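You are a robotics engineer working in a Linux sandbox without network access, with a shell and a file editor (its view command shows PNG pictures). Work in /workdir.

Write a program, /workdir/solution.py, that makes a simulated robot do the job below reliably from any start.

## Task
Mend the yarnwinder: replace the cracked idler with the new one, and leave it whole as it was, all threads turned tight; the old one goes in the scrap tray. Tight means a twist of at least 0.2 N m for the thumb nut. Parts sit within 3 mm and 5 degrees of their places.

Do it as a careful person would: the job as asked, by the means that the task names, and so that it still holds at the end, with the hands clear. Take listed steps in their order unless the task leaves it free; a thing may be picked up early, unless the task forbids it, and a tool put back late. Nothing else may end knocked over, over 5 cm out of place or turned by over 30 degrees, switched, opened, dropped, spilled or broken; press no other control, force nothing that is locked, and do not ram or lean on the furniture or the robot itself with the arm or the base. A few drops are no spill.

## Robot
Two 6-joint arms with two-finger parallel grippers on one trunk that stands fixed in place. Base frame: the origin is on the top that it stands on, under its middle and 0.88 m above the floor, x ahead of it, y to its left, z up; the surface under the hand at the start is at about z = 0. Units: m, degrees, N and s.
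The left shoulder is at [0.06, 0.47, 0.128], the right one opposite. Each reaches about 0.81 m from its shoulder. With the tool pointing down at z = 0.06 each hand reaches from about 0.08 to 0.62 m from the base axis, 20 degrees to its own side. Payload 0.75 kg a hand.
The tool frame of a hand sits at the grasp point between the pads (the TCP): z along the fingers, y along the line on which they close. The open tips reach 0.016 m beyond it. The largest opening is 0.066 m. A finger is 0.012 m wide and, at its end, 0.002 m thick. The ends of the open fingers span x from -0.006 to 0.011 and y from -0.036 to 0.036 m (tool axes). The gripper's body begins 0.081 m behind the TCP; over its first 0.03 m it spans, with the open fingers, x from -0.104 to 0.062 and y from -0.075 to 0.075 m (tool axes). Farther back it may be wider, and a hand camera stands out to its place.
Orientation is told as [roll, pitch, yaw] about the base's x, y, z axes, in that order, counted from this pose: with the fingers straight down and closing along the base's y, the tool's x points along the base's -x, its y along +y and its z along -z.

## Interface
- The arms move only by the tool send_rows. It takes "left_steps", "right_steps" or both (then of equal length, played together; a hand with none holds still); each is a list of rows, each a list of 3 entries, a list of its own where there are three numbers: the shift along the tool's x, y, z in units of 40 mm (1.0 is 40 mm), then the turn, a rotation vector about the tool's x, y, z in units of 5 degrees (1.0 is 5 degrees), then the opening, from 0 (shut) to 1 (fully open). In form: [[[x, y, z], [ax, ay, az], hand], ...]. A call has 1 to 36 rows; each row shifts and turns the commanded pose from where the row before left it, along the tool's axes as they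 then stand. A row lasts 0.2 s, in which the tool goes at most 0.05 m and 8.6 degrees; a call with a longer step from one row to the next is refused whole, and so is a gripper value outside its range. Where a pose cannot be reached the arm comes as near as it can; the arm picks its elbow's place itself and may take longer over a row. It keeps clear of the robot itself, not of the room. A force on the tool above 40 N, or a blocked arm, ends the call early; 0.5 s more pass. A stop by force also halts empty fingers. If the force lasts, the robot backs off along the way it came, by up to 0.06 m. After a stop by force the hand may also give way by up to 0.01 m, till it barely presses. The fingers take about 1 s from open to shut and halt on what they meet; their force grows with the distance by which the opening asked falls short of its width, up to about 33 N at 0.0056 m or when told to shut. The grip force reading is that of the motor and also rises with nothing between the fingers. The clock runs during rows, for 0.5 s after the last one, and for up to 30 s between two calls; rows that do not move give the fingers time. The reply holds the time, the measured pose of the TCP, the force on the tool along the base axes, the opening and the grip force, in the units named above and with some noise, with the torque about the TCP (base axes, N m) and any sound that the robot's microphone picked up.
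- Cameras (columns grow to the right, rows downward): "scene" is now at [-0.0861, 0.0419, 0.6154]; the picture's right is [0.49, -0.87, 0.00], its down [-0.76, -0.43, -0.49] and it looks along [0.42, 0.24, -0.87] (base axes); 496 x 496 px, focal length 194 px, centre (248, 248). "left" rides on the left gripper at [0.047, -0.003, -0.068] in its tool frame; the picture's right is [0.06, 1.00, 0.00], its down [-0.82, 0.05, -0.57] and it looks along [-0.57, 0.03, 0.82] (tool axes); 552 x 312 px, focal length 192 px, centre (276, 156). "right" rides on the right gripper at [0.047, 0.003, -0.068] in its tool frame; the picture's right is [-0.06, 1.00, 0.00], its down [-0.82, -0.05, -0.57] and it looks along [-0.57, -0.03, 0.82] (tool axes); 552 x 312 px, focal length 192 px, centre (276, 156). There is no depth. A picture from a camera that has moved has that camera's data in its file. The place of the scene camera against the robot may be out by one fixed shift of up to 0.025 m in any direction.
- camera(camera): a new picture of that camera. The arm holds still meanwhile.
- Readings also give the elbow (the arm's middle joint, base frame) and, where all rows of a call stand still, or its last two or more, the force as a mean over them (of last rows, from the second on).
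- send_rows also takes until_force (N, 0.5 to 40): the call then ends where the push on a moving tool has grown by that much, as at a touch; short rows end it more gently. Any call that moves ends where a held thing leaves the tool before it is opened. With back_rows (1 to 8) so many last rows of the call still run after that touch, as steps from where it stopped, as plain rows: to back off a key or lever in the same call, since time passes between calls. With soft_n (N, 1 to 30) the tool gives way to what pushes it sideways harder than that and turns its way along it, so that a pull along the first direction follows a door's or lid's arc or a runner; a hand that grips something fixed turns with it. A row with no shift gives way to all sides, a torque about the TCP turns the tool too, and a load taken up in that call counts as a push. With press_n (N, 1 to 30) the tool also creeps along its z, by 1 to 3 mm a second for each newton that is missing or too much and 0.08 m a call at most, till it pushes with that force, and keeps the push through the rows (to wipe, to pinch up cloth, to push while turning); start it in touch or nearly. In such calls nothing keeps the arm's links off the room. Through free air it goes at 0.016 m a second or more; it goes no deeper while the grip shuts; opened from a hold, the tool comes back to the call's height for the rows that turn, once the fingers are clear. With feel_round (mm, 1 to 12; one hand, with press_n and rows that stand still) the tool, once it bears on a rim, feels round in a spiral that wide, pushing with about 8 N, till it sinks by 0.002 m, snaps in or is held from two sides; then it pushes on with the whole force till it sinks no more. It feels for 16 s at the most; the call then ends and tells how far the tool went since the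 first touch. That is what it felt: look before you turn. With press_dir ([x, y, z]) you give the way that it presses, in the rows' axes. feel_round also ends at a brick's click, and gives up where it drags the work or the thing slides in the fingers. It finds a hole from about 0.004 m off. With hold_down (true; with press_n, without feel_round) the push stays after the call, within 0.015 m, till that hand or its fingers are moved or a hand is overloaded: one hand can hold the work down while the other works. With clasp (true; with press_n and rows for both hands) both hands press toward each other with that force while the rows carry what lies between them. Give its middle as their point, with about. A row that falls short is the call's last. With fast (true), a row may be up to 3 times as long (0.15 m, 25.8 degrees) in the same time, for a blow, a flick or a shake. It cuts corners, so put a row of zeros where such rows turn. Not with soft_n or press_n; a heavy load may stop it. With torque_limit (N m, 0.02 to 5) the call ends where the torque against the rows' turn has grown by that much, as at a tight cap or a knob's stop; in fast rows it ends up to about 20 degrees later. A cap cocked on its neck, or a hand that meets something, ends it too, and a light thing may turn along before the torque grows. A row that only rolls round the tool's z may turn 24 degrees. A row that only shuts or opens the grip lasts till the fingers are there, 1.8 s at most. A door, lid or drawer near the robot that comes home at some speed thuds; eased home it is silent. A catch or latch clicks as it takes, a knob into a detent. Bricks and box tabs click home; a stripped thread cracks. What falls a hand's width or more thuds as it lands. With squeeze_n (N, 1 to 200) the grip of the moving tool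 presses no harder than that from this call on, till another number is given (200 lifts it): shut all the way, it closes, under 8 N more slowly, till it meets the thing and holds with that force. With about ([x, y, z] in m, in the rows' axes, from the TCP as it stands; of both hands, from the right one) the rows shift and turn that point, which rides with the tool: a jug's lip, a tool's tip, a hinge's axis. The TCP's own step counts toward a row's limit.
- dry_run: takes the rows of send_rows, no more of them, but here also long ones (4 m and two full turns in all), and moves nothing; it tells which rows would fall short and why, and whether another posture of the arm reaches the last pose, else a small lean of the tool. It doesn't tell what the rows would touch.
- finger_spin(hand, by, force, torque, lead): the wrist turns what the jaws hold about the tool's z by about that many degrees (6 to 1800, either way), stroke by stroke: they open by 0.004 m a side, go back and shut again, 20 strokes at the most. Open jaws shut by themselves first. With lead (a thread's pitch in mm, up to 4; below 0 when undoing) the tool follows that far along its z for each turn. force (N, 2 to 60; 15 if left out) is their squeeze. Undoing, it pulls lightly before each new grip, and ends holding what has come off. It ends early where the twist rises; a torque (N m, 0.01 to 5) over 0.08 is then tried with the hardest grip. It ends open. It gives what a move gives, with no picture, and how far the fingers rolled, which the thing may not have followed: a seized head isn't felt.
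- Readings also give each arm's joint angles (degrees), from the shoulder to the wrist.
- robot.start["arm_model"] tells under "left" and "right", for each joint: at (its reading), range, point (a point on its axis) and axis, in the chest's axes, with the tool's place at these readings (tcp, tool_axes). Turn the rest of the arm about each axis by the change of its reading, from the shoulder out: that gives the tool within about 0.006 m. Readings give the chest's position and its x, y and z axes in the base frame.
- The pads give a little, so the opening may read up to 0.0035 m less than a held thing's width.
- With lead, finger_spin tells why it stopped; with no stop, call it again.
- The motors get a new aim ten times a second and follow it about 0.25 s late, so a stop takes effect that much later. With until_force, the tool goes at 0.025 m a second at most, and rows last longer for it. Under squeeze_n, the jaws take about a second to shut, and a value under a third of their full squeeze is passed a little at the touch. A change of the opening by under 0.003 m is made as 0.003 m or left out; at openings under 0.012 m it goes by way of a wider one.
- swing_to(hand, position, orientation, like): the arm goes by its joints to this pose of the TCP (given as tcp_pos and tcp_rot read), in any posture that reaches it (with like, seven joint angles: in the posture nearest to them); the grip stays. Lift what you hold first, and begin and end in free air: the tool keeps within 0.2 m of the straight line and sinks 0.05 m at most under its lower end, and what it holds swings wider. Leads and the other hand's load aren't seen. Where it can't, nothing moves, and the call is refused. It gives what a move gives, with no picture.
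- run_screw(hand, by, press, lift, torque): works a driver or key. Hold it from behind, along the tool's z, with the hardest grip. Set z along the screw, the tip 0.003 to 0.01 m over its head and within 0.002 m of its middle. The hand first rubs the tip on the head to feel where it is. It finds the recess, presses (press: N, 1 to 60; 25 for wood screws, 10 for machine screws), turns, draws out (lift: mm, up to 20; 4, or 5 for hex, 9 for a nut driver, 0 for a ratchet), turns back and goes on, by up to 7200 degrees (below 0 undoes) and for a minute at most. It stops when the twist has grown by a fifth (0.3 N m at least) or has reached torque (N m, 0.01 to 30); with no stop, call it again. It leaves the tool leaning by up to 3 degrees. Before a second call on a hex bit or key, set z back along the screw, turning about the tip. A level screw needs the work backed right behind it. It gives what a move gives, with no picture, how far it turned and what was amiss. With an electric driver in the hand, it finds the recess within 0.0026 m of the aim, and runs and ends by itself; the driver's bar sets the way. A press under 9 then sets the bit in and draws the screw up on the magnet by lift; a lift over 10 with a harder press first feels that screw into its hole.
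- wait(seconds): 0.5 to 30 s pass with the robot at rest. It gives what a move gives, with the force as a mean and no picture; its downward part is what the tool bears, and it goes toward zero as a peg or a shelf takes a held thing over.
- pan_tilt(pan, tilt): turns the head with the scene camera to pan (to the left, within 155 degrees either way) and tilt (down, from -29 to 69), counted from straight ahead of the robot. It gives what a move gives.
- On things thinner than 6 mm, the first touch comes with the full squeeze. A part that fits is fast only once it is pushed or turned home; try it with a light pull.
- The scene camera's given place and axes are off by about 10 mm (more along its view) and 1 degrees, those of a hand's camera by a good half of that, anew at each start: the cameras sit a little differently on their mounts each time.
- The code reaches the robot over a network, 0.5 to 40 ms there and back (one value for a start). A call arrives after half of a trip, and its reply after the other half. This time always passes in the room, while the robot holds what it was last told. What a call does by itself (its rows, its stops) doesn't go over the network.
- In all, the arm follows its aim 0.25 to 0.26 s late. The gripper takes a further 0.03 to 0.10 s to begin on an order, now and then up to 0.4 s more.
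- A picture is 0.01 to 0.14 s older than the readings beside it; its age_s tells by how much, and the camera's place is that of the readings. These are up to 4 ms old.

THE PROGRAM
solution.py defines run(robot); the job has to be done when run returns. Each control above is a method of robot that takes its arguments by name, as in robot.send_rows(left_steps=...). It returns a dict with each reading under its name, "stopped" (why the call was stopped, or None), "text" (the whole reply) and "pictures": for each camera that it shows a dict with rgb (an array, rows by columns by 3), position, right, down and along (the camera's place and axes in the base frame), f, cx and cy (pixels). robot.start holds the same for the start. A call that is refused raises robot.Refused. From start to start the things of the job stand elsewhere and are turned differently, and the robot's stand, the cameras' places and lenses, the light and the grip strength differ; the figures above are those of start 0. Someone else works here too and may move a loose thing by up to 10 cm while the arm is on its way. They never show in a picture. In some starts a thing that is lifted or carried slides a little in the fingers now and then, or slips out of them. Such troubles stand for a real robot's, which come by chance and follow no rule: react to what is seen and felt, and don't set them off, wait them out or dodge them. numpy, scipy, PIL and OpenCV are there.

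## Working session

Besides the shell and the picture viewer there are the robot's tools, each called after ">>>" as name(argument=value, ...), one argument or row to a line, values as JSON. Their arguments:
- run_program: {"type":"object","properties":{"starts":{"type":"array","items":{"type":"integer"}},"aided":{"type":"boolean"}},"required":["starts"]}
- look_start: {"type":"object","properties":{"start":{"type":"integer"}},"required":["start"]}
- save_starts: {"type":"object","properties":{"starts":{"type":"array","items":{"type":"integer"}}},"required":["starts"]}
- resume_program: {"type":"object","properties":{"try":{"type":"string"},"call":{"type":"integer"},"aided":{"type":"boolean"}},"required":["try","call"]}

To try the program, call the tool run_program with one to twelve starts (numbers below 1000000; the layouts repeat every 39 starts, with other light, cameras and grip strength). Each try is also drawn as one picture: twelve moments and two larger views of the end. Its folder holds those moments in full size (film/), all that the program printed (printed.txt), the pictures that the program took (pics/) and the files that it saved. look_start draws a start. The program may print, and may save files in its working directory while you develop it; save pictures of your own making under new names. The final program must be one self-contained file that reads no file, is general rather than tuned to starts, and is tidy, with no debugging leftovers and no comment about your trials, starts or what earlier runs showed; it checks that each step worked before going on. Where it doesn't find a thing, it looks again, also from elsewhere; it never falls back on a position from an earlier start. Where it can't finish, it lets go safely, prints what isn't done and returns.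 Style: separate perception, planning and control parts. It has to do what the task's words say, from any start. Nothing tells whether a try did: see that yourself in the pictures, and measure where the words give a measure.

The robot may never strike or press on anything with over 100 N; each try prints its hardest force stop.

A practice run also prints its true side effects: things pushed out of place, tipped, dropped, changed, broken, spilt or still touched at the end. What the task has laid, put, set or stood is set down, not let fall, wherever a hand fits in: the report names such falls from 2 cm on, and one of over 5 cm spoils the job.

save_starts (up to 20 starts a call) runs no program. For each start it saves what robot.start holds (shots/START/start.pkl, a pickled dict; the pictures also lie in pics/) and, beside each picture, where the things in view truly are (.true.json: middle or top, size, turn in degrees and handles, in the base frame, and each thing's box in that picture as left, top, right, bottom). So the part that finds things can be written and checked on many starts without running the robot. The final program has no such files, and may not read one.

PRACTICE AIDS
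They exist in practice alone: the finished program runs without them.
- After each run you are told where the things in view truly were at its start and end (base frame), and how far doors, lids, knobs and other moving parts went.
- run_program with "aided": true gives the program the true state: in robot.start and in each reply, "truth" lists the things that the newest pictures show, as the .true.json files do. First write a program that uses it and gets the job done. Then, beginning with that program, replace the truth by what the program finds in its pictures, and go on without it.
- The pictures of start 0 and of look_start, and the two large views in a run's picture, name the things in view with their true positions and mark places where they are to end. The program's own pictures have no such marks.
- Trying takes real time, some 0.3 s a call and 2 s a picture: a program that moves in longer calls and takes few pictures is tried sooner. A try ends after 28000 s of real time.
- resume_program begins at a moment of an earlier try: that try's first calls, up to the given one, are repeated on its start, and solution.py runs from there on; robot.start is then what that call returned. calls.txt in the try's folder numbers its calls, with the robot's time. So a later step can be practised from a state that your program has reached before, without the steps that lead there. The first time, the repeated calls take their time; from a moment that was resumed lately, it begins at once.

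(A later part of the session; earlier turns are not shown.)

View /workdir/v/a.png

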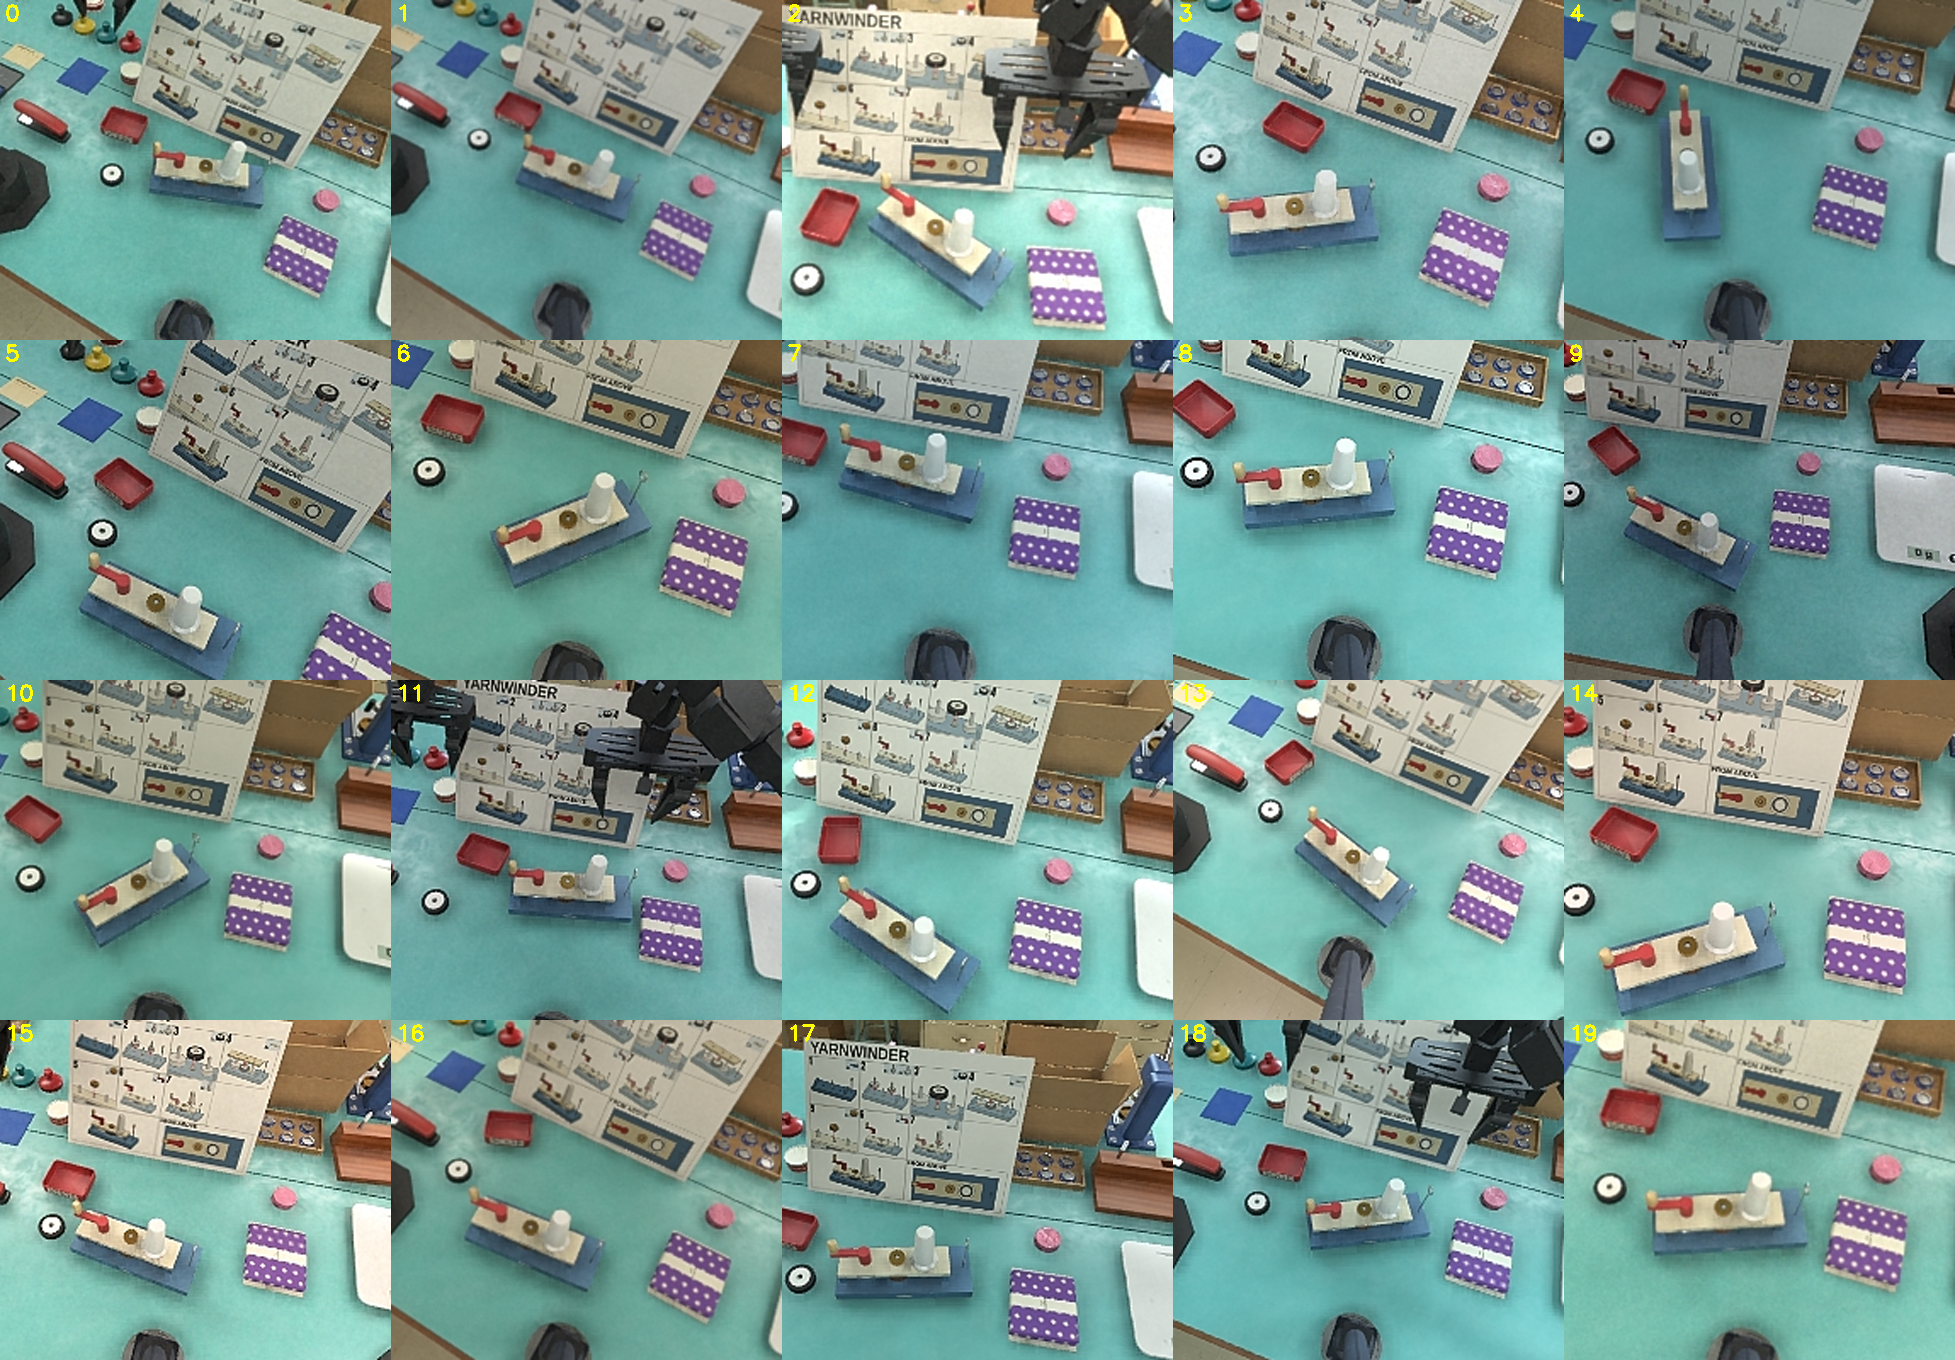

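```bash
cd /workdir && python3 -c "
import pickle,cv2,numpy as np
ims=[]
for i in range(20,40):
    s=pickle.load(open(f'shots/{i}/start.pkl','rb'))
    im=s['pictures']['scene']['rgb'][:,:,::-1]
    c=cv2.resize(im[130:350,150:400],None,fx=1.3,fy=1.3,interpolation=cv2.INTER_CUBIC)
    cv2.putText(c,str(i),(5,20),0,0.7,(0,255,255),2)
    ims.append(c)
cv2.imwrite('v/a.png',np.vstack([np.hstack(ims[r*5:r*5+5]) for r in range(4)]))
"
python3 - <<'E'
import json,pickle
for i in range(40):
    t=json.load(open(f'/workdir/shots/{i}/pics/000_scene.true.json'))['things']
    d={x['name']:x for x in t}
    s=pickle.load(open(f'/workdir/shots/{i}/start.pkl','rb'))
    print(i,*[f"{n[:5]} {d[n]['centre'][:2]} {d[n]['yaw']:.0f}|" for n in ['thumb nut','new idler','scrap tray','stapler'] if n in d], 'cr',d['winder crank']['yaw']-d['thumb nut']['yaw'], s['left_tcp_pos'],s['right_tcp_pos'],s['pictures']['left']['f'],s['pictures']['scene']['f'])
E
```

```text
0 thumb [0.302, 0.103] -69| new i [0.215, 0.28] -80| scrap [0.348, 0.327] -82| stapl [0.25, 0.5] -90| cr 0.0 [0.3548, 0.3725, 0.2692] [0.3006, -0.47, 0.3259] 192.2 194.2
1 thumb [0.253, 0.104] -83| new i [0.248, 0.335] -63| scrap [0.361, 0.297] -88| stapl [0.25, 0.5] -90| cr 0.0 [0.367, 0.4308, 0.2693] [0.3007, -0.47, 0.3263] 192.2 189.1
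2 thumb [0.304, 0.025] -124| new i [0.221, 0.226] -86| scrap [0.341, 0.211] 166| stapl [0.25, 0.45] -90| cr 0.0 [0.3396, 0.2451, 0.2688] [0.2779, -0.0841, 0.2992] 192.2 250.7
3 thumb [0.182, 0.181] -58| new i [0.231, 0.377] -87| scrap [0.356, 0.27] 83| stapl [0.25, 0.55] -90| cr 0.0 [0.3236, 0.3844, 0.3321] [0.3003, -0.47, 0.3264] 192.2 243.2
4 thumb [0.216, 0.154] -158| new i [0.225, 0.334] -75| scrap [0.35, 0.309] -94| stapl [0.25, 0.5] -90| cr 0.0 [0.2532, 0.389, 0.3564] [0.3002, -0.4701, 0.326] 192.2 223.4
5 thumb [0.138, 0.146] -83| new i [0.219, 0.31] -72| scrap [0.332, 0.344] -99| stapl [0.25, 0.5] -90| cr 0.0 [0.2724, 0.4098, 0.3241] [0.3007, -0.47, 0.3264] 192.2 238.8
6 thumb [0.211, 0.08] -44| new i [0.237, 0.339] -78| scrap [0.353, 0.35] -87| stapl [0.25, 0.5] -90| cr 0.0 [0.3207, 0.4712, 0.3525] [0.3001, -0.4701, 0.3262] 192.2 242.1
7 thumb [0.304, 0.112] -95| new i [0.208, 0.311] -105| scrap [0.339, 0.328] -95| stapl [0.25, 0.5] -90| cr 0.0 [0.3125, 0.4252, 0.2693] [0.3007, -0.4699, 0.3258] 192.2 237.7
8 thumb [0.232, 0.118] -67| new i [0.218, 0.314] -79| scrap [0.341, 0.352] 66| stapl [0.25, 0.5] -90| cr 0.0 [0.2692, 0.4089, 0.3626] [0.3003, -0.4701, 0.3265] 192.2 245.4
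9 thumb [0.172, 0.079] -108| new i [0.233, 0.33] -101| scrap [0.35, 0.268] -129| stapl [0.25, 0.5] -90| cr 0.0 [0.3591, 0.453, 0.2695] [0.3008, -0.4701, 0.3261] 192.2 198.5
10 thumb [0.218, 0.081] -43| new i [0.203, 0.29] -84| scrap [0.334, 0.334] -112| cr 0.0 [0.2492, 0.3366, 0.3841] [0.3003, -0.47, 0.3258] 192.2 215.8
11 thumb [0.282, 0.022] -83| new i [0.212, 0.275] -75| scrap [0.343, 0.209] 80| stapl [0.25, 0.45] -90| cr 0.0 [0.327, 0.2609, 0.2694] [0.2876, -0.0387, 0.2668] 192.2 201.7
12 thumb [0.174, 0.101] -111| new i [0.243, 0.298] -80| scrap [0.351, 0.269] -166| stapl [0.25, 0.5] -90| cr 0.0 [0.3546, 0.4045, 0.2697] [0.3003, -0.4703, 0.326] 192.2 229.7
13 thumb [0.18, 0.077] -104| new i [0.22, 0.29] -81| scrap [0.351, 0.316] -17| stapl [0.25, 0.45] -90| cr 0.0 [0.2928, 0.4384, 0.3398] [0.3006, -0.4701, 0.326] 192.2 190.3
14 thumb [0.16, 0.109] -60| new i [0.223, 0.306] -97| scrap [0.36, 0.27] -105| stapl [0.25, 0.5] -90| cr 0.0 [0.2622, 0.3265, 0.353] [0.3002, -0.47, 0.3258] 192.2 255.7
15 thumb [0.195, 0.087] -98| new i [0.205, 0.258] -71| scrap [0.32, 0.259] -94| stapl [0.25, 0.45] -90| cr 0.0 [0.2683, 0.3216, 0.3308] [0.3004, -0.47, 0.3264] 192.2 202.3
16 thumb [0.154, 0.14] -83| new i [0.212, 0.341] -88| scrap [0.355, 0.31] -65| stapl [0.25, 0.5] -90| cr 0.0 [0.2733, 0.3177, 0.3361] [0.3007, -0.4698, 0.3258] 192.2 208.8
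17 thumb [0.267, 0.12] -79| new i [0.225, 0.294] -56| scrap [0.323, 0.354] -96| stapl [0.25, 0.5] -90| cr 0.0 [0.2342, 0.3468, 0.3782] [0.3007, -0.47, 0.3266] 192.2 225.2
18 thumb [0.239, 0.05] -63| new i [0.208, 0.271] -58| scrap [0.322, 0.258] -84| stapl [0.25, 0.45] -90| cr 0.0 [0.2684, 0.2314, 0.3345] [0.2888, -0.028, 0.2669] 192.2 190.7
19 thumb [0.207, 0.089] -69| new i [0.211, 0.285] -68| scrap [0.369, 0.307] -84| stapl [0.25, 0.5] -90| cr 0.0 [0.3089, 0.4703, 0.2701] [0.3004, -0.4698, 0.3257] 192.2 253.9
20 thumb [0.316, 0.114] -104| new i [0.212, 0.335] -79| scrap [0.349, 0.303] -81| stapl [0.25, 0.5] -90| cr 0.0 [0.3305, 0.4227, 0.2919] [0.3005, -0.47, 0.3264] 192.2 199.3
21 thumb [0.236, 0.134] -61| new i [0.22, 0.377] -78| scrap [0.337, 0.341] -102| stapl [0.25, 0.55] -90| cr 0.0 [0.3012, 0.3973, 0.2697] [0.3004, -0.4703, 0.3257] 192.2 214.6
22 thumb [0.213, 0.018] -56| new i [0.226, 0.284] -104| scrap [0.333, 0.278] -79| stapl [0.25, 0.45] -90| cr 0.0 [0.2744, 0.225, 0.3255] [0.2832, -0.0627, 0.2674] 192.2 198.6
23 thumb [0.163, 0.078] -80| new i [0.23, 0.27] -74| scrap [0.354, 0.28] 9| stapl [0.25, 0.45] -90| cr 0.0 [0.2922, 0.358, 0.3102] [0.3002, -0.4701, 0.3262] 192.2 236.9
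24 thumb [0.248, 0.111] -115| new i [0.213, 0.318] -110| scrap [0.32, 0.318] -89| stapl [0.25, 0.5] -90| cr 0.0 [0.2792, 0.4331, 0.291] [0.3003, -0.4701, 0.3261] 192.2 214.4
25 thumb [0.154, 0.131] -94| new i [0.237, 0.367] -92| scrap [0.344, 0.354] 168| stapl [0.25, 0.55] -90| cr 0.0 [0.3703, 0.4694, 0.2693] [0.3003, -0.47, 0.3264] 192.2 196.9
26 thumb [0.273, 0.071] -55| new i [0.228, 0.333] -100| scrap [0.333, 0.299] -77| stapl [0.25, 0.5] -90| cr 0.0 [0.3474, 0.3062, 0.2692] [0.3005, -0.4697, 0.3259] 192.2 255.2
27 thumb [0.297, 0.073] -58| new i [0.208, 0.344] -108| scrap [0.359, 0.341] -81| stapl [0.25, 0.5] -90| cr 0.0 [0.2741, 0.3159, 0.3317] [0.2879, -0.0394, 0.2665] 192.2 197.0
28 thumb [0.133, 0.111] -83| new i [0.242, 0.3] -105| scrap [0.363, 0.257] -12| stapl [0.25, 0.5] -90| cr 0.0 [0.3384, 0.3853, 0.3197] [0.3003, -0.4697, 0.3262] 192.2 245.3
29 thumb [0.29, 0.055] -87| new i [0.211, 0.262] -64| scrap [0.337, 0.271] -82| stapl [0.25, 0.45] -90| cr 0.0 [0.2877, 0.2072, 0.3005] [0.3006, -0.4701, 0.3269] 192.2 209.6
30 thumb [0.158, 0.066] -88| new i [0.263, 0.33] -85| scrap [0.354, 0.313] 88| stapl [0.25, 0.5] -90| cr 0.0 [0.3399, 0.4603, 0.3135] [0.3004, -0.4699, 0.3264] 192.2 202.9
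31 thumb [0.174, 0.111] -47| new i [0.26, 0.282] -124| scrap [0.359, 0.303] -99| stapl [0.25, 0.5] -90| cr 0.0 [0.3074, 0.3223, 0.2693] [0.3005, -0.4703, 0.3259] 192.2 227.2
32 thumb [0.285, 0.122] -55| new i [0.212, 0.336] -90| scrap [0.355, 0.315] -111| stapl [0.25, 0.55] -90| cr 0.0 [0.2569, 0.3696, 0.3362] [0.3005, -0.4699, 0.3265] 192.2 208.6
33 thumb [0.231, 0.149] -111| new i [0.152, 0.367] -80| scrap [0.304, 0.362] -175| stapl [0.2, 0.55] -90| cr 0.0 [0.3441, 0.4822, 0.2903] [0.3004, -0.4701, 0.3263] 192.2 188.7
34 thumb [0.166, 0.076] -96| new i [0.225, 0.287] -107| scrap [0.342, 0.27] 146| stapl [0.25, 0.5] -90| cr 0.0 [0.2805, 0.4339, 0.2703] [0.3004, -0.47, 0.3261] 192.2 189.8
35 thumb [0.276, 0.051] -111| new i [0.219, 0.29] -117| scrap [0.365, 0.256] -80| stapl [0.25, 0.45] -90| cr 0.0 [0.299, 0.2925, 0.3145] [0.2843, -0.0594, 0.2671] 192.2 190.5
36 thumb [0.212, 0.022] -45| new i [0.239, 0.221] -93| scrap [0.347, 0.232] 89| stapl [0.25, 0.45] -90| cr 0.0 [0.2762, 0.2223, 0.2998] [0.2867, -0.044, 0.2675] 192.2 197.1
37 thumb [0.226, 0.119] -36| new i [0.228, 0.296] -106| scrap [0.375, 0.303] -88| stapl [0.25, 0.5] -90| cr 0.0 [0.2527, 0.3336, 0.345] [0.3004, -0.4702, 0.3263] 192.2 196.6
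38 thumb [0.301, 0.104] -121| new i [0.198, 0.301] -86| scrap [0.345, 0.307] -71| stapl [0.25, 0.5] -90| cr 0.0 [0.3824, 0.3878, 0.269] [0.3007, -0.4704, 0.3256] 192.2 232.9
39 thumb [0.302, 0.103] -69| new i [0.215, 0.28] -80| scrap [0.348, 0.327] -82| stapl [0.25, 0.5] -90| cr 0.0 [0.3097, 0.3292, 0.2915] [0.3006, -0.4701, 0.3261] 192.2 224.0
```

View /workdir/v/a.png

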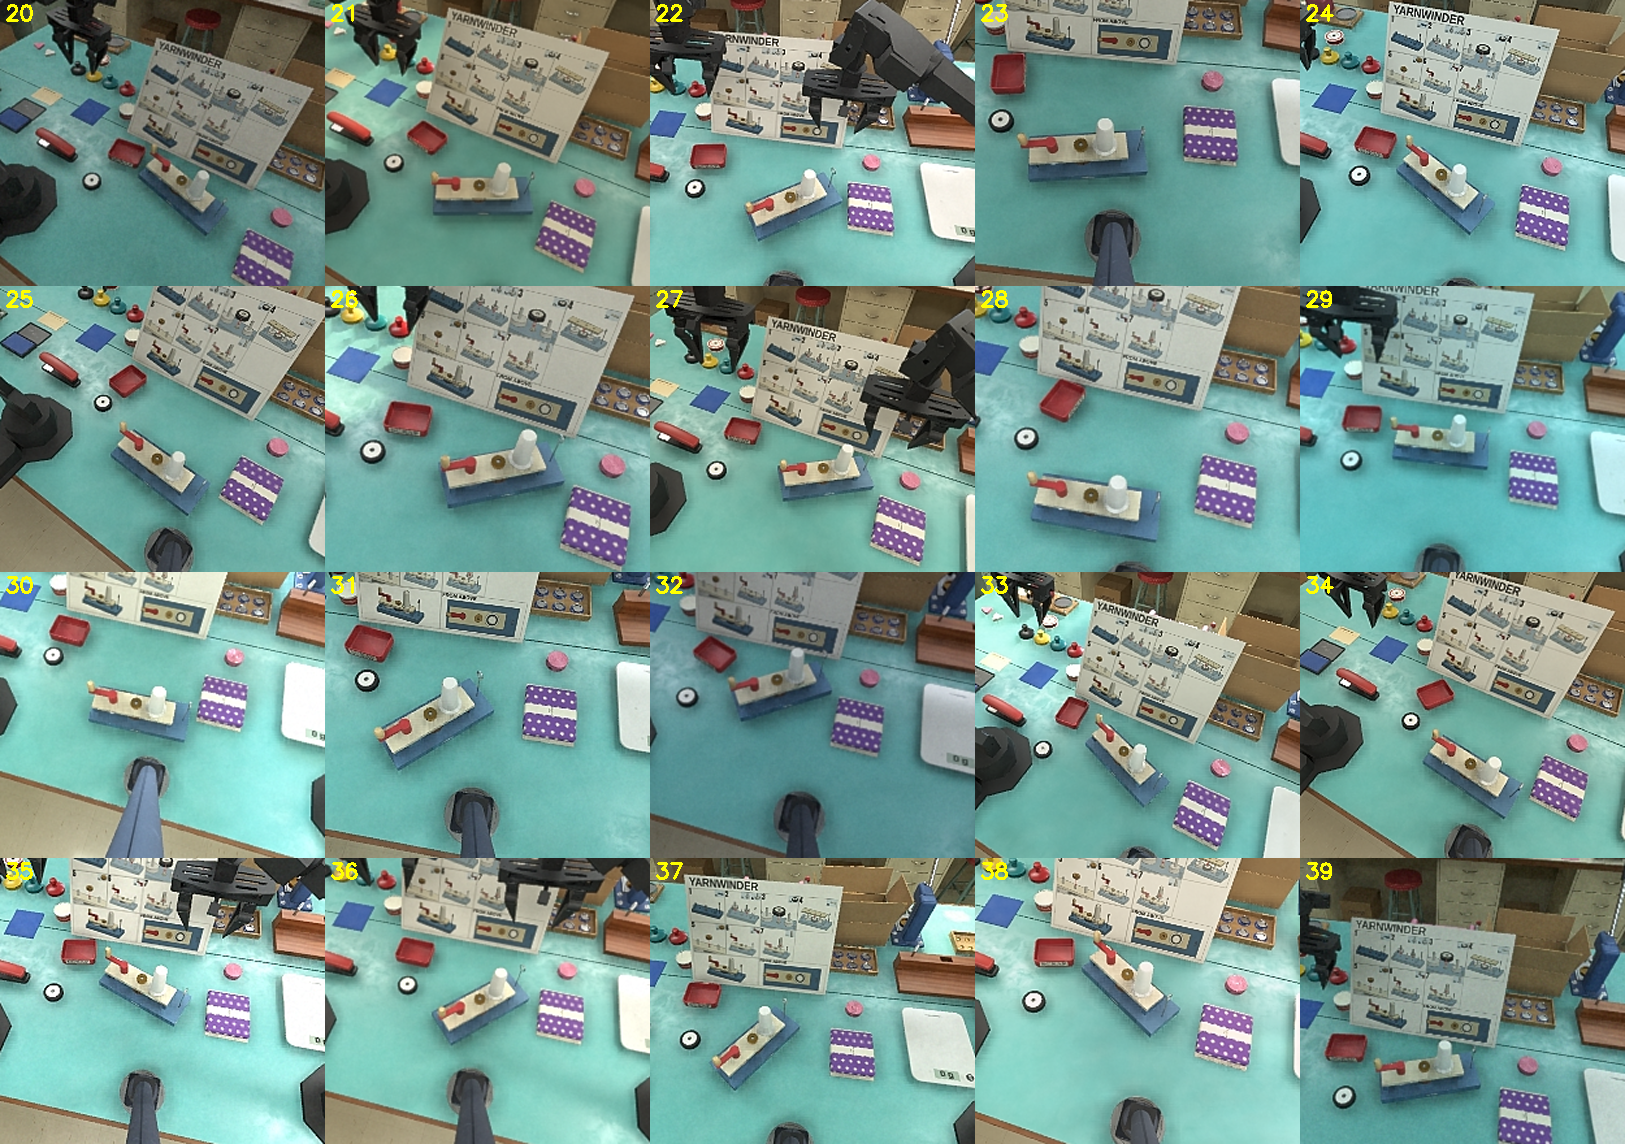

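```bash
cd /workdir && cat > solution.py <<'E'
import numpy as np, pickle, os, sys, time
from scipy.spatial.transform import Rotation as Rot
R0=np.diag([-1.,1.,-1.])
def rot_of(rpy): return Rot.from_euler('xyz',rpy,degrees=True).as_matrix()@R0
LOG=[]
def run(robot):
    print(os.getcwd(), os.path.exists('/workdir/shots'), sys.version, os.cpu_count())
    print([a for a in dir(robot) if not a.startswith('_')])
    st=robot.start
    T={t['name']:t for t in st['truth']}
    cur={'r':st}
    cmd=[np.array(st['left_tcp_pos']),rot_of(st['left_tcp_rot'])]
    def go(p,rpy,w=1.0,**kw):
        p=np.array(p,float);R=rot_of(rpy)
        p0,Ra=cmd
        rv=Rot.from_matrix(Ra.T@R).as_rotvec()
        n=int(max(1,np.ceil(np.linalg.norm(p-p0)/0.03),np.ceil(np.degrees(np.linalg.norm(rv))/7)))
        rows=[];Rc=Ra
        for i in range(n):
            rows.append([list(Rc.T@(p-p0)/n/0.04),list(np.degrees(rv)/n/5),w])
            Rc=Rc@Rot.from_rotvec(rv/n).as_matrix()
        r=robot.send_rows(left_steps=rows,**kw)
        cmd[0]=p;cmd[1]=R
        print('go',p,rpy,'->',r['left_tcp_pos'],r['left_tcp_rot'],r['left_ft_force'],r['left_joint angles'],r['stopped'],r['clock'],list(r.get('pictures',{})))
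        LOG.append(r)
        return r
    def pic(c='left'):
        r=robot.camera(camera=c);LOG.append(r);print('pic',r.keys());return r
    n=np.array(T['thumb nut']['centre']);yaw=T['thumb nut']['yaw']+90
    r=go([0.28,0.25,0.27],[0,0,0]);print(r['text'])
    r=pic();print(r['text'])
    go([0.28,0.12,0.27],[0,0,0]);pic()
    go([0.30,0.12,0.25],[0,-45,0]);pic()
    go([0.30,0.12,0.20],[0,-45,0]);pic()
    go([0.30,0.22,0.25],[0,-45,0]);pic()
    go([0.30,0.02,0.25],[0,-45,0]);pic()
    go([0.28,0.12,0.25],[0,0,0])
    d=np.array([np.cos(np.radians(yaw)),np.sin(np.radians(yaw)),0])
    go(n+[0,0,0.12],[0,0,yaw]);pic()
    go(n+[0,0,0.12]-0.09*d,[0,0,yaw]);pic()
    go(n+[0,0,0.03]-0.09*d,[0,0,yaw]);pic()
    go(n+[0,0,-0.01]-0.10*d,[0,0,yaw]);pic()
    go(n+[0,0,-0.02]-0.09*d,[0,-30,yaw]);pic()
    for i in range(3):
        r=robot.send_rows(left_steps=[[[0,0,0],[0,0,0],1]]*2);print('zero',r['left_tcp_pos'],r['left_tcp_rot'],r['left_ft_force'])
    pickle.dump(LOG,open('log.pkl','wb'))
E
```

```text
(no output)
```

>>> run_program(
  starts=[0],
  aided=true,
)

```text
start 0: the program ran to its end; ended at 20 s after 26 calls; force stops 0; side effects: none; picture: runs/004_start0/film.png
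truly, at the start (base frame, m): yarnwinder base middle [0.306, 0.093, 0.059], turned -69.0 degrees; drive wheel middle [0.282, 0.155, 0.043], turned -69.0 degrees; new idler middle [0.215, 0.28, 0.008], turned -80.0 degrees; wheel cover middle [0.3, 0.108, 0.051], turned -69.0 degrees; thumb nut middle [0.302, 0.103, 0.062], turned -69.0 degrees; winder crank middle [0.274, 0.176, 0.087], turned -69.0 degrees; winding cone middle [0.319, 0.06, 0.099], turned -69.0 degrees; cracked idler middle [0.302, 0.103, 0.035], turned -69.0 degrees; scrap tray top [0.348, 0.327, 0.004], turned -82.0 degrees; scrap tray middle [0.348, 0.327, 0.014], turned -82.0 degrees; bag sealer plug middle [0.393, -0.57, 0.085], turned -90.0 degrees; stapler arm middle [0.25, 0.499, 0.041], turned to -0.0 degrees (shut 0.0, open 9.0); paste pot middle [0.51, 0.4, 0.015], turned -90.0 degrees; stapler middle [0.25, 0.5, 0.016], turned -90.0 degrees; mount board card middle [0.45, 0.52, 0.002], turned -90.0 degrees; kitchen scale tare button middle [0.214, -0.425, 0.019], slid to -0.0 (shut 0.0, open 0.002)
truly, at the end (base frame, m): yarnwinder base middle [0.306, 0.093, 0.059], turned -69.0 degrees; drive wheel middle [0.282, 0.155, 0.043], turned -69.0 degrees; spindle wheel middle [0.319, 0.06, 0.043], turned -69.0 degrees; new idler middle [0.215, 0.28, 0.008], turned -80.0 degrees; wheel cover middle [0.3, 0.108, 0.051], turned -69.0 degrees; thumb nut middle [0.302, 0.103, 0.062], turned -69.0 degrees; winder crank middle [0.274, 0.176, 0.087], turned -69.0 degrees; winding cone middle [0.319, 0.06, 0.099], turned -69.0 degrees; cracked idler middle [0.302, 0.103, 0.035], turned -69.0 degrees; scrap tray top [0.348, 0.327, 0.004], turned -82.0 degrees; carded fat quarter middle [0.25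, -0.14, 0.008], turned 0.0 degrees; bag sealer plug middle [0.393, -0.57, 0.085], turned -90.0 degrees; rolled tape measure middle [0.39, -0.15, 0.009], turned 90.0 degrees; scrap tray middle [0.348, 0.327, 0.014], turned -82.0 degrees; yarnwinder leaflet middle [0.53, 0.145, 0.133], turned -90.0 degrees; kitchen scale tare button middle [0.214, -0.425, 0.019], slid to -0.0 (shut 0.0, open 0.002)
truly, parts that move: stapler arm turns from 0 (shut) to 9 (open) degrees: -0 at the start, -0 to -0 on the way, -0 at the end; kitchen scale tare button slides from 0 (shut) to 2 (open) mm: -0 at the start, -0 to -0 on the way, -0 at the end
11.5] [57.9, 11.4, 0.0, 67.5, -0.4, 101.5, 57.7] None 3.1 []
pic dict_keys(['stopped', 'text', 'taken', 'truth', 'pictures'])
go [0.3  0.12 0.25] [0, -45, 0] -> [0.3001, 0.117, 0.2393] [2.2, -44.5, -1.3] [4.9, -16.1, 3.8] [74.3, 2.9, 0.0, 95.4, -45.0, 74.5, 83.7] None 5.0 []
pic dict_keys(['stopped', 'text', 'taken', 'truth', 'pictures'])
go [0.3  0.12 0.2 ] [0, -45, 0] -> [0.2988, 0.1195, 0.2057] [-0.3, -45.4, 0.6] [0.1, -2.0, 6.8] [74.6, 2.8, 0.0, 102.3, -47.5, 68.6, 90.7] None 6.0 []
pic dict_keys(['stopped', 'text', 'taken', 'truth', 'pictures'])
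go [0.3  0.22 0.25] [0, -45, 0] -> [0.3017, 0.2162, 0.2462] [0.9, -45.3, -0.9] [4.5, -12.7, 2.7] [68.6, -15.5, 0.0, 114.4, -45.3, 68.9, 80.5] None 7.3 []
pic dict_keys(['stopped', 'text', 'taken', 'truth', 'pictures'])
go [0.3  0.02 0.25] [0, -45, 0] -> [0.3032, 0.0221, 0.2462] [0.6, -45.5, -0.4] [-3.4, 18.1, -8.2] [77.4, 20.4, 0.0, 70.1, -44.9, 81.0, 81.1] None 9.3 []
pic dict_keys(['stopped', 'text', 'taken', 'truth', 'pictures'])
go [0.28 0.12 0.25] [0, 0, 0] -> [0.2816, 0.116, 0.239] [1.2, -0.5, 0.0] [9.2, -17.8, 6.5] [58.4, 12.3, 0.0, 71.9, -1.1, 96.6, 58.3] None 11.2 []
go [0.302 0.103 0.182] [0, 0, 21.0] -> [0.3015, 0.1047, 0.1859] [-0.2, -0.6, 20.4] [1.0, -3.9, 6.9] [56.8, 15.4, 0.0, 77.6, -0.5, 86.7, 77.2] None 12.5 []
pic dict_keys(['stopped', 'text', 'taken', 'truth', 'pictures'])
go [0.21797776 0.07074688 0.182     ] [0, 0, 21.0] -> [0.2221, 0.0696, 0.1712] [1.2, -0.6, 21.1] [6.1, -14.9, 5.9] [68.2, 15.5, 0.0, 80.3, -0.5, 85.4, 89.3] None 13.7 []
pic dict_keys(['stopped', 'text', 'taken', 'truth', 'pictures'])
go [0.21797776 0.07074688 0.092     ] [0, 0, 21.0] -> [0.2194, 0.071, 0.0943] [-0.3, -0.5, 20.9] [1.3, -3.7, 5.5] [68.4, 17.4, 0.0, 92.5, -0.5, 69.8, 89.5] None 14.8 []
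pic dict_keys(['stopped', 'text', 'taken', 'truth', 'pictures'])
go [0.20864196 0.06716321 0.052     ] [0, 0, 21.0] -> [0.2123, 0.067, 0.055] [-0.3, -0.5, 21.2] [1.3, -2.5, 6.4] [69.5, 20.6, 0.0, 95.8, -0.6, 63.4, 90.9] None 15.8 []
pic dict_keys(['stopped', 'text', 'taken', 'truth', 'pictures'])
go [0.21797776 0.07074688 0.042     ] [0, -30, 21.0] -> [0.2197, 0.0713, 0.0406] [-0.1, -30.1, 21.2] [-1.1, 9.8, 1.5] [81.3, 25.9, 0.0, 95.9, -31.7, 68.6, 117.0] None 17.3 []
pic dict_keys(['stopped', 'text', 'taken', 'truth', 'pictures'])
zero [0.2199, 0.0711, 0.0413] [-0.3, -30.5, 21.2] [0.5, 6.5, 2.7]
zero [0.2198, 0.0711, 0.0412] [-0.2, -30.5, 21.2] [0.5, 5.7, 2.2]
zero [0.2198, 0.0711, 0.0411] [-0.2, -30.5, 21.2] [0.8, 6.0, 1.7]
```

```bash
cd /workdir && ls -R runs/004_start0 | head -70; head -c 2800 runs/004_start0/printed.txt; cat runs/004_start0/calls.txt | head -5|cut -c1-300
```

```text
runs/004_start0:
calls.txt
film
film.png
log.pkl
pics
printed.txt
solution.py

runs/004_start0/film:
00_0s.png
01_0s.png
02_5s.png
03_5s.png
04_5s.png
05_11s.png
06_11s.png
07_17s.png
08_17s.png
09_17s.png
10_20s.png
11_20s.png

runs/004_start0/pics:
000_left.json
000_left.png
000_right.json
000_right.png
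000_scene.json
000_scene.png
002_left.json
002_left.png
004_left.json
004_left.png
007_left.json
007_left.png
009_left.json
009_left.png
011_left.json
011_left.png
013_left.json
013_left.png
017_left.json
017_left.png
019_left.json
019_left.png
021_left.json
021_left.png
023_left.json
023_left.png
026_left.json
026_left.png
/workdir/runs/004_start0 True 3.13.15 (main, Aug  5 2026, 12:25:43) [GCC 15.3.0] 2
['Refused', 'start']
go [0.28 0.25 0.27] [0, 0, 0] -> [0.2779, 0.2536, 0.2714] [0.2, -0.1, -0.1] [-8.8, 8.8, -10.2] [45.0, -9.4, 0.0, 92.2, -0.2, 97.3, 44.8] None 1.5 []
clock: 1.5
left_tcp_pos: [0.2779, 0.2536, 0.2714]
left_tcp_rot: [0.2, -0.1, -0.1]
left_ft_force: [-8.8, 8.8, -10.2]
left_torque: [-0.34, -0.22, -0.08]
left_width: 0.0659
left_grasp_force: 0.1
left_joint angles: [45.0, -9.4, 0.0, 92.2, -0.2, 97.3, 44.8]
left_elbow: [0.067, 0.4629, 0.4341]
right_tcp_pos: [0.3006, -0.4704, 0.3259]
right_tcp_rot: [-0.2, 0.4, -0.2]
right_ft_force: [1.5, -0.4, 1.7]
right_torque: [0.07, 0.01, 0.05]
right_width: 0.0659
right_grasp_force: 0.0
right_joint angles: [0.0, -19.2, 0.0, 90.8, -0.2, 108.9, 0.1]
right_elbow: [0.0181, -0.4701, 0.4308]
left joints allow a turn about the tool's z of: [220.0, -130.0]
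chest position: [0.0001, 0.0002, 0.1281]
chest axes: [[1.0, 0.0, 0.0], [0.0, 1.0, 0.0], [0.0, 0.0, 1.0]]
head pan, tilt: [29.5, 61.0]
pic dict_keys(['stopped', 'text', 'taken', 'truth', 'pictures'])
taken
go [0.28 0.12 0.27] [0, 0, 0] -> [0.2792, 0.1224, 0.2684] [0.5, -0.1, -0.1] [-9.3, 13.9, -11.5] [57.9, 11.4, 0.0, 67.5, -0.4, 101.5, 57.7] None 3.1 []
pic dict_keys(['stopped', 'text', 'taken', 'truth', 'pictures'])
go [0.3  0.12 0.25] [0, -45, 0] -> [0.3001, 0.117, 0.2393] [2.2, -44.5, -1.3] [4.9, -16.1, 3.8] [74.3, 2.9, 0.0, 95.4, -45.0, 74.5, 83.7] None 5.0 []
pic dict_keys(['stopped', 'text', 'taken', 'truth', 'pictures'])
go [0.3  0.12 0.2 ] [0, -45, 0] -> [0.2988, 0.1195, 0.2057] [-0.3, -45.4, 0.6] [0.1, -2.0, 6.8] [74.6, 2.8, 0.0, 102.3, -47.5, 68.6, 90.7] None 6.0 []
pic dict_keys(['stopped', 'text', 'taken', 'truth', 'pictures'])
go [0.3  0.22 0.25] [0, -45, 0] -> [0.3017, 0.2162, 0.2462] [0.9, -45.3, -0.9] [4.5, -12.7, 2.7] [68.6, -15.5, 0.0, 114.4, -45.3, 68.9, 80.5] None 7.3 []
pic dict_keys(['stopped', 'text', 'taken', 'truth', 'pictures'])
go [0.3  0.02 0.25] [0, -45, 0] -> [0.3032, 0.0221, 0.2462] [0.6, -45.5, -0.4] [-3.4, 18.1, -8.2] [77.4, 20.4, 0.0, 70.1, -44.9, 81.0, 81.1] None 9.3 []
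pic dict_keys(['stopped', 'text', 'taken', 'truth', 'pictures'])
go [0.28 0.12 0.25] [0, 0, 0] -> [0.2816, 0.116, 0.239] [1.2, -0.5, 0.0] [9.2, -17.8, 6.5] [58.4, 12.3, 0.0, 71.9, -1.1, 96.6, 58.3] None 11.2 []
go [0.302 0.103 0.182] [0, 0, 21.0] -> [0.3015, 0.1047, 0.1859] [-0.2, -0.6, 20.4] [1.0, -3.9, 6.9] [56.8, 15.4, 0.0, 77.6, -0.5, 86.7, 77.2] None 12.5 []
pic dict_keys(['stopped', 'text', 'taken', 'truth', 'pictures'])
go [0.21797776 0.07074688 0.182     ] [0, 0, 21.0] -> [0.2221, 0.0696, 0.1712] [1.2, -0.6, 21.1] [6.1, -14.9, 5.9] [68.2, 15.5, 0.0, 80.3, -0.5, 85.4, 89.3] None 13.7 []
pic dict_keys(['stopped', 'text', 'taken', 'truth', 'pictures'])
go [0.21797776 0.0701 1.5 s send_rows
2 1.6 s camera
3 3.1 s send_rows
4 3.1 s camera
5 5.0 s send_rows
```

View /workdir/runs/004_start0/film.png

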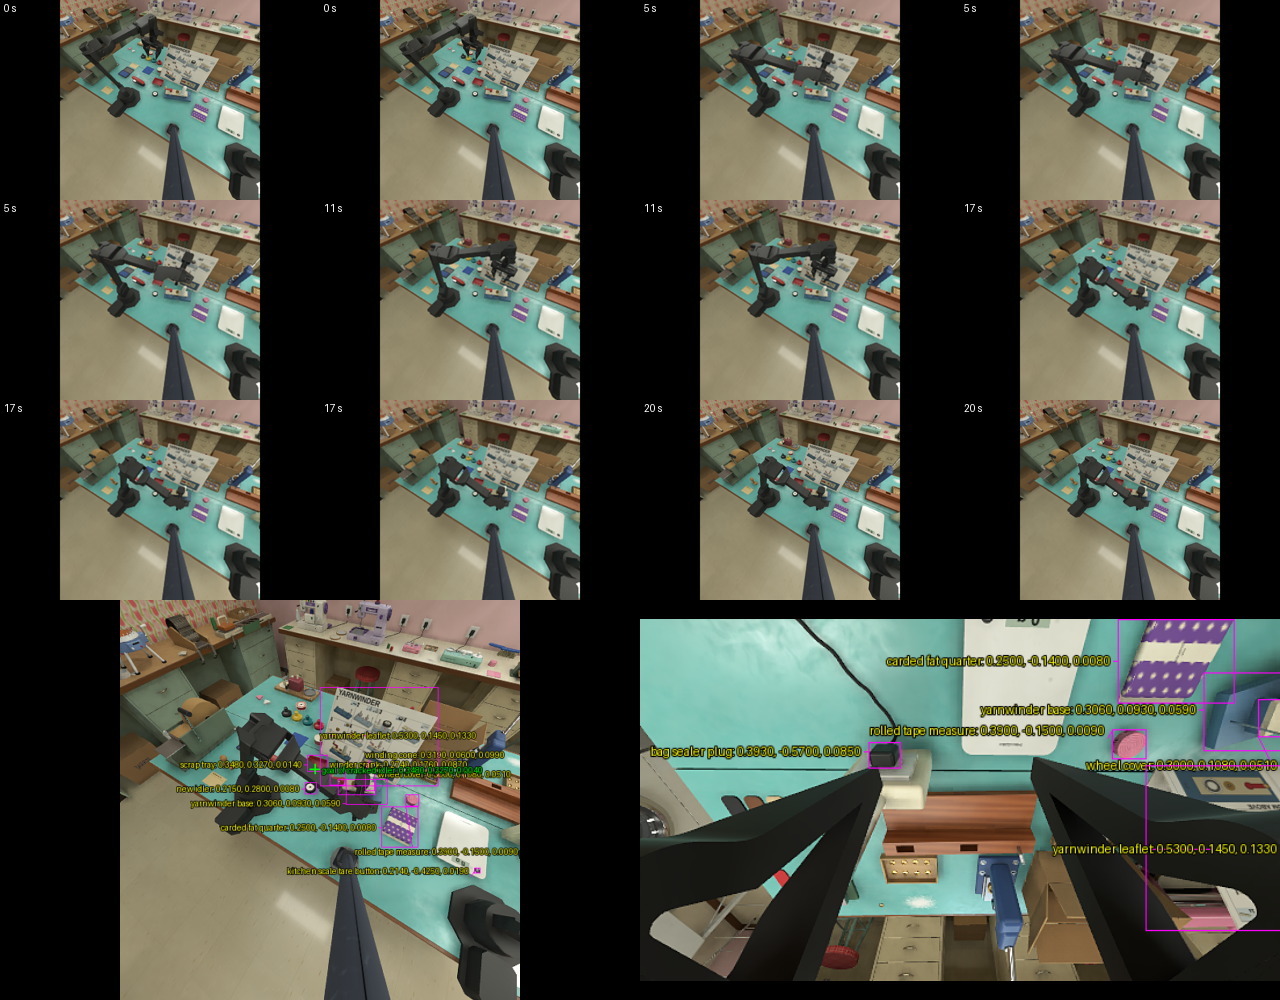

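```bash
cd /workdir && cat > mont.py <<'E'
import sys,cv2,numpy as np,glob,os
def mont(files,cols=2,scale=1.7,rot=True,crop=None,out='v/a.png'):
    ims=[]
    for f in files:
        im=cv2.imread(f) if isinstance(f,str) else f
        if crop: im=im[crop[1]:crop[3],crop[0]:crop[2]]
        if rot: im=im[::-1,::-1]
        im=cv2.resize(np.ascontiguousarray(im),None,fx=scale,fy=scale,interpolation=cv2.INTER_CUBIC)
        if isinstance(f,str): cv2.putText(im,os.path.basename(f)[:-4],(5,18),0,0.6,(0,255,255),2)
        ims.append(im)
    h=max(i.shape[0] for i in ims);w=max(i.shape[1] for i in ims)
    ims=[cv2.copyMakeBorder(i,0,h-i.shape[0],0,w-i.shape[1],0) for i in ims]
    while len(ims)%cols: ims.append(ims[0]*0)
    cv2.imwrite(out,np.vstack([np.hstack(ims[r:r+cols]) for r in range(0,len(ims),cols)]))
if __name__=='__main__':
    import argparse
    a=argparse.ArgumentParser();a.add_argument('run');a.add_argument('ids',nargs='*');a.add_argument('-c',type=int,default=2);a.add_argument('-s',type=float,default=1.7);a.add_argument('-r',type=int,default=0);a.add_argument('--crop');a.add_argument('-o',default='v/a.png')
    a=a.parse_args()
    d=glob.glob(f'/workdir/runs/{a.run}*')[0]
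    fs=[f for i in a.ids for f in sorted(glob.glob(f'{d}/pics/{int(i):03d}_*.png'))] if a.ids else sorted(glob.glob(d+'/pics/*.png'))[3:]
    mont(fs,a.c,a.s,a.r,[int(x) for x in a.crop.split(',')] if a.crop else None,a.o)
E
python3 mont.py 004 7 9 11 13 -r 1; python3 mont.py 004 4 17 19 21 23 26 -r 1 -o v/b.png
```

```text
(no output)
```

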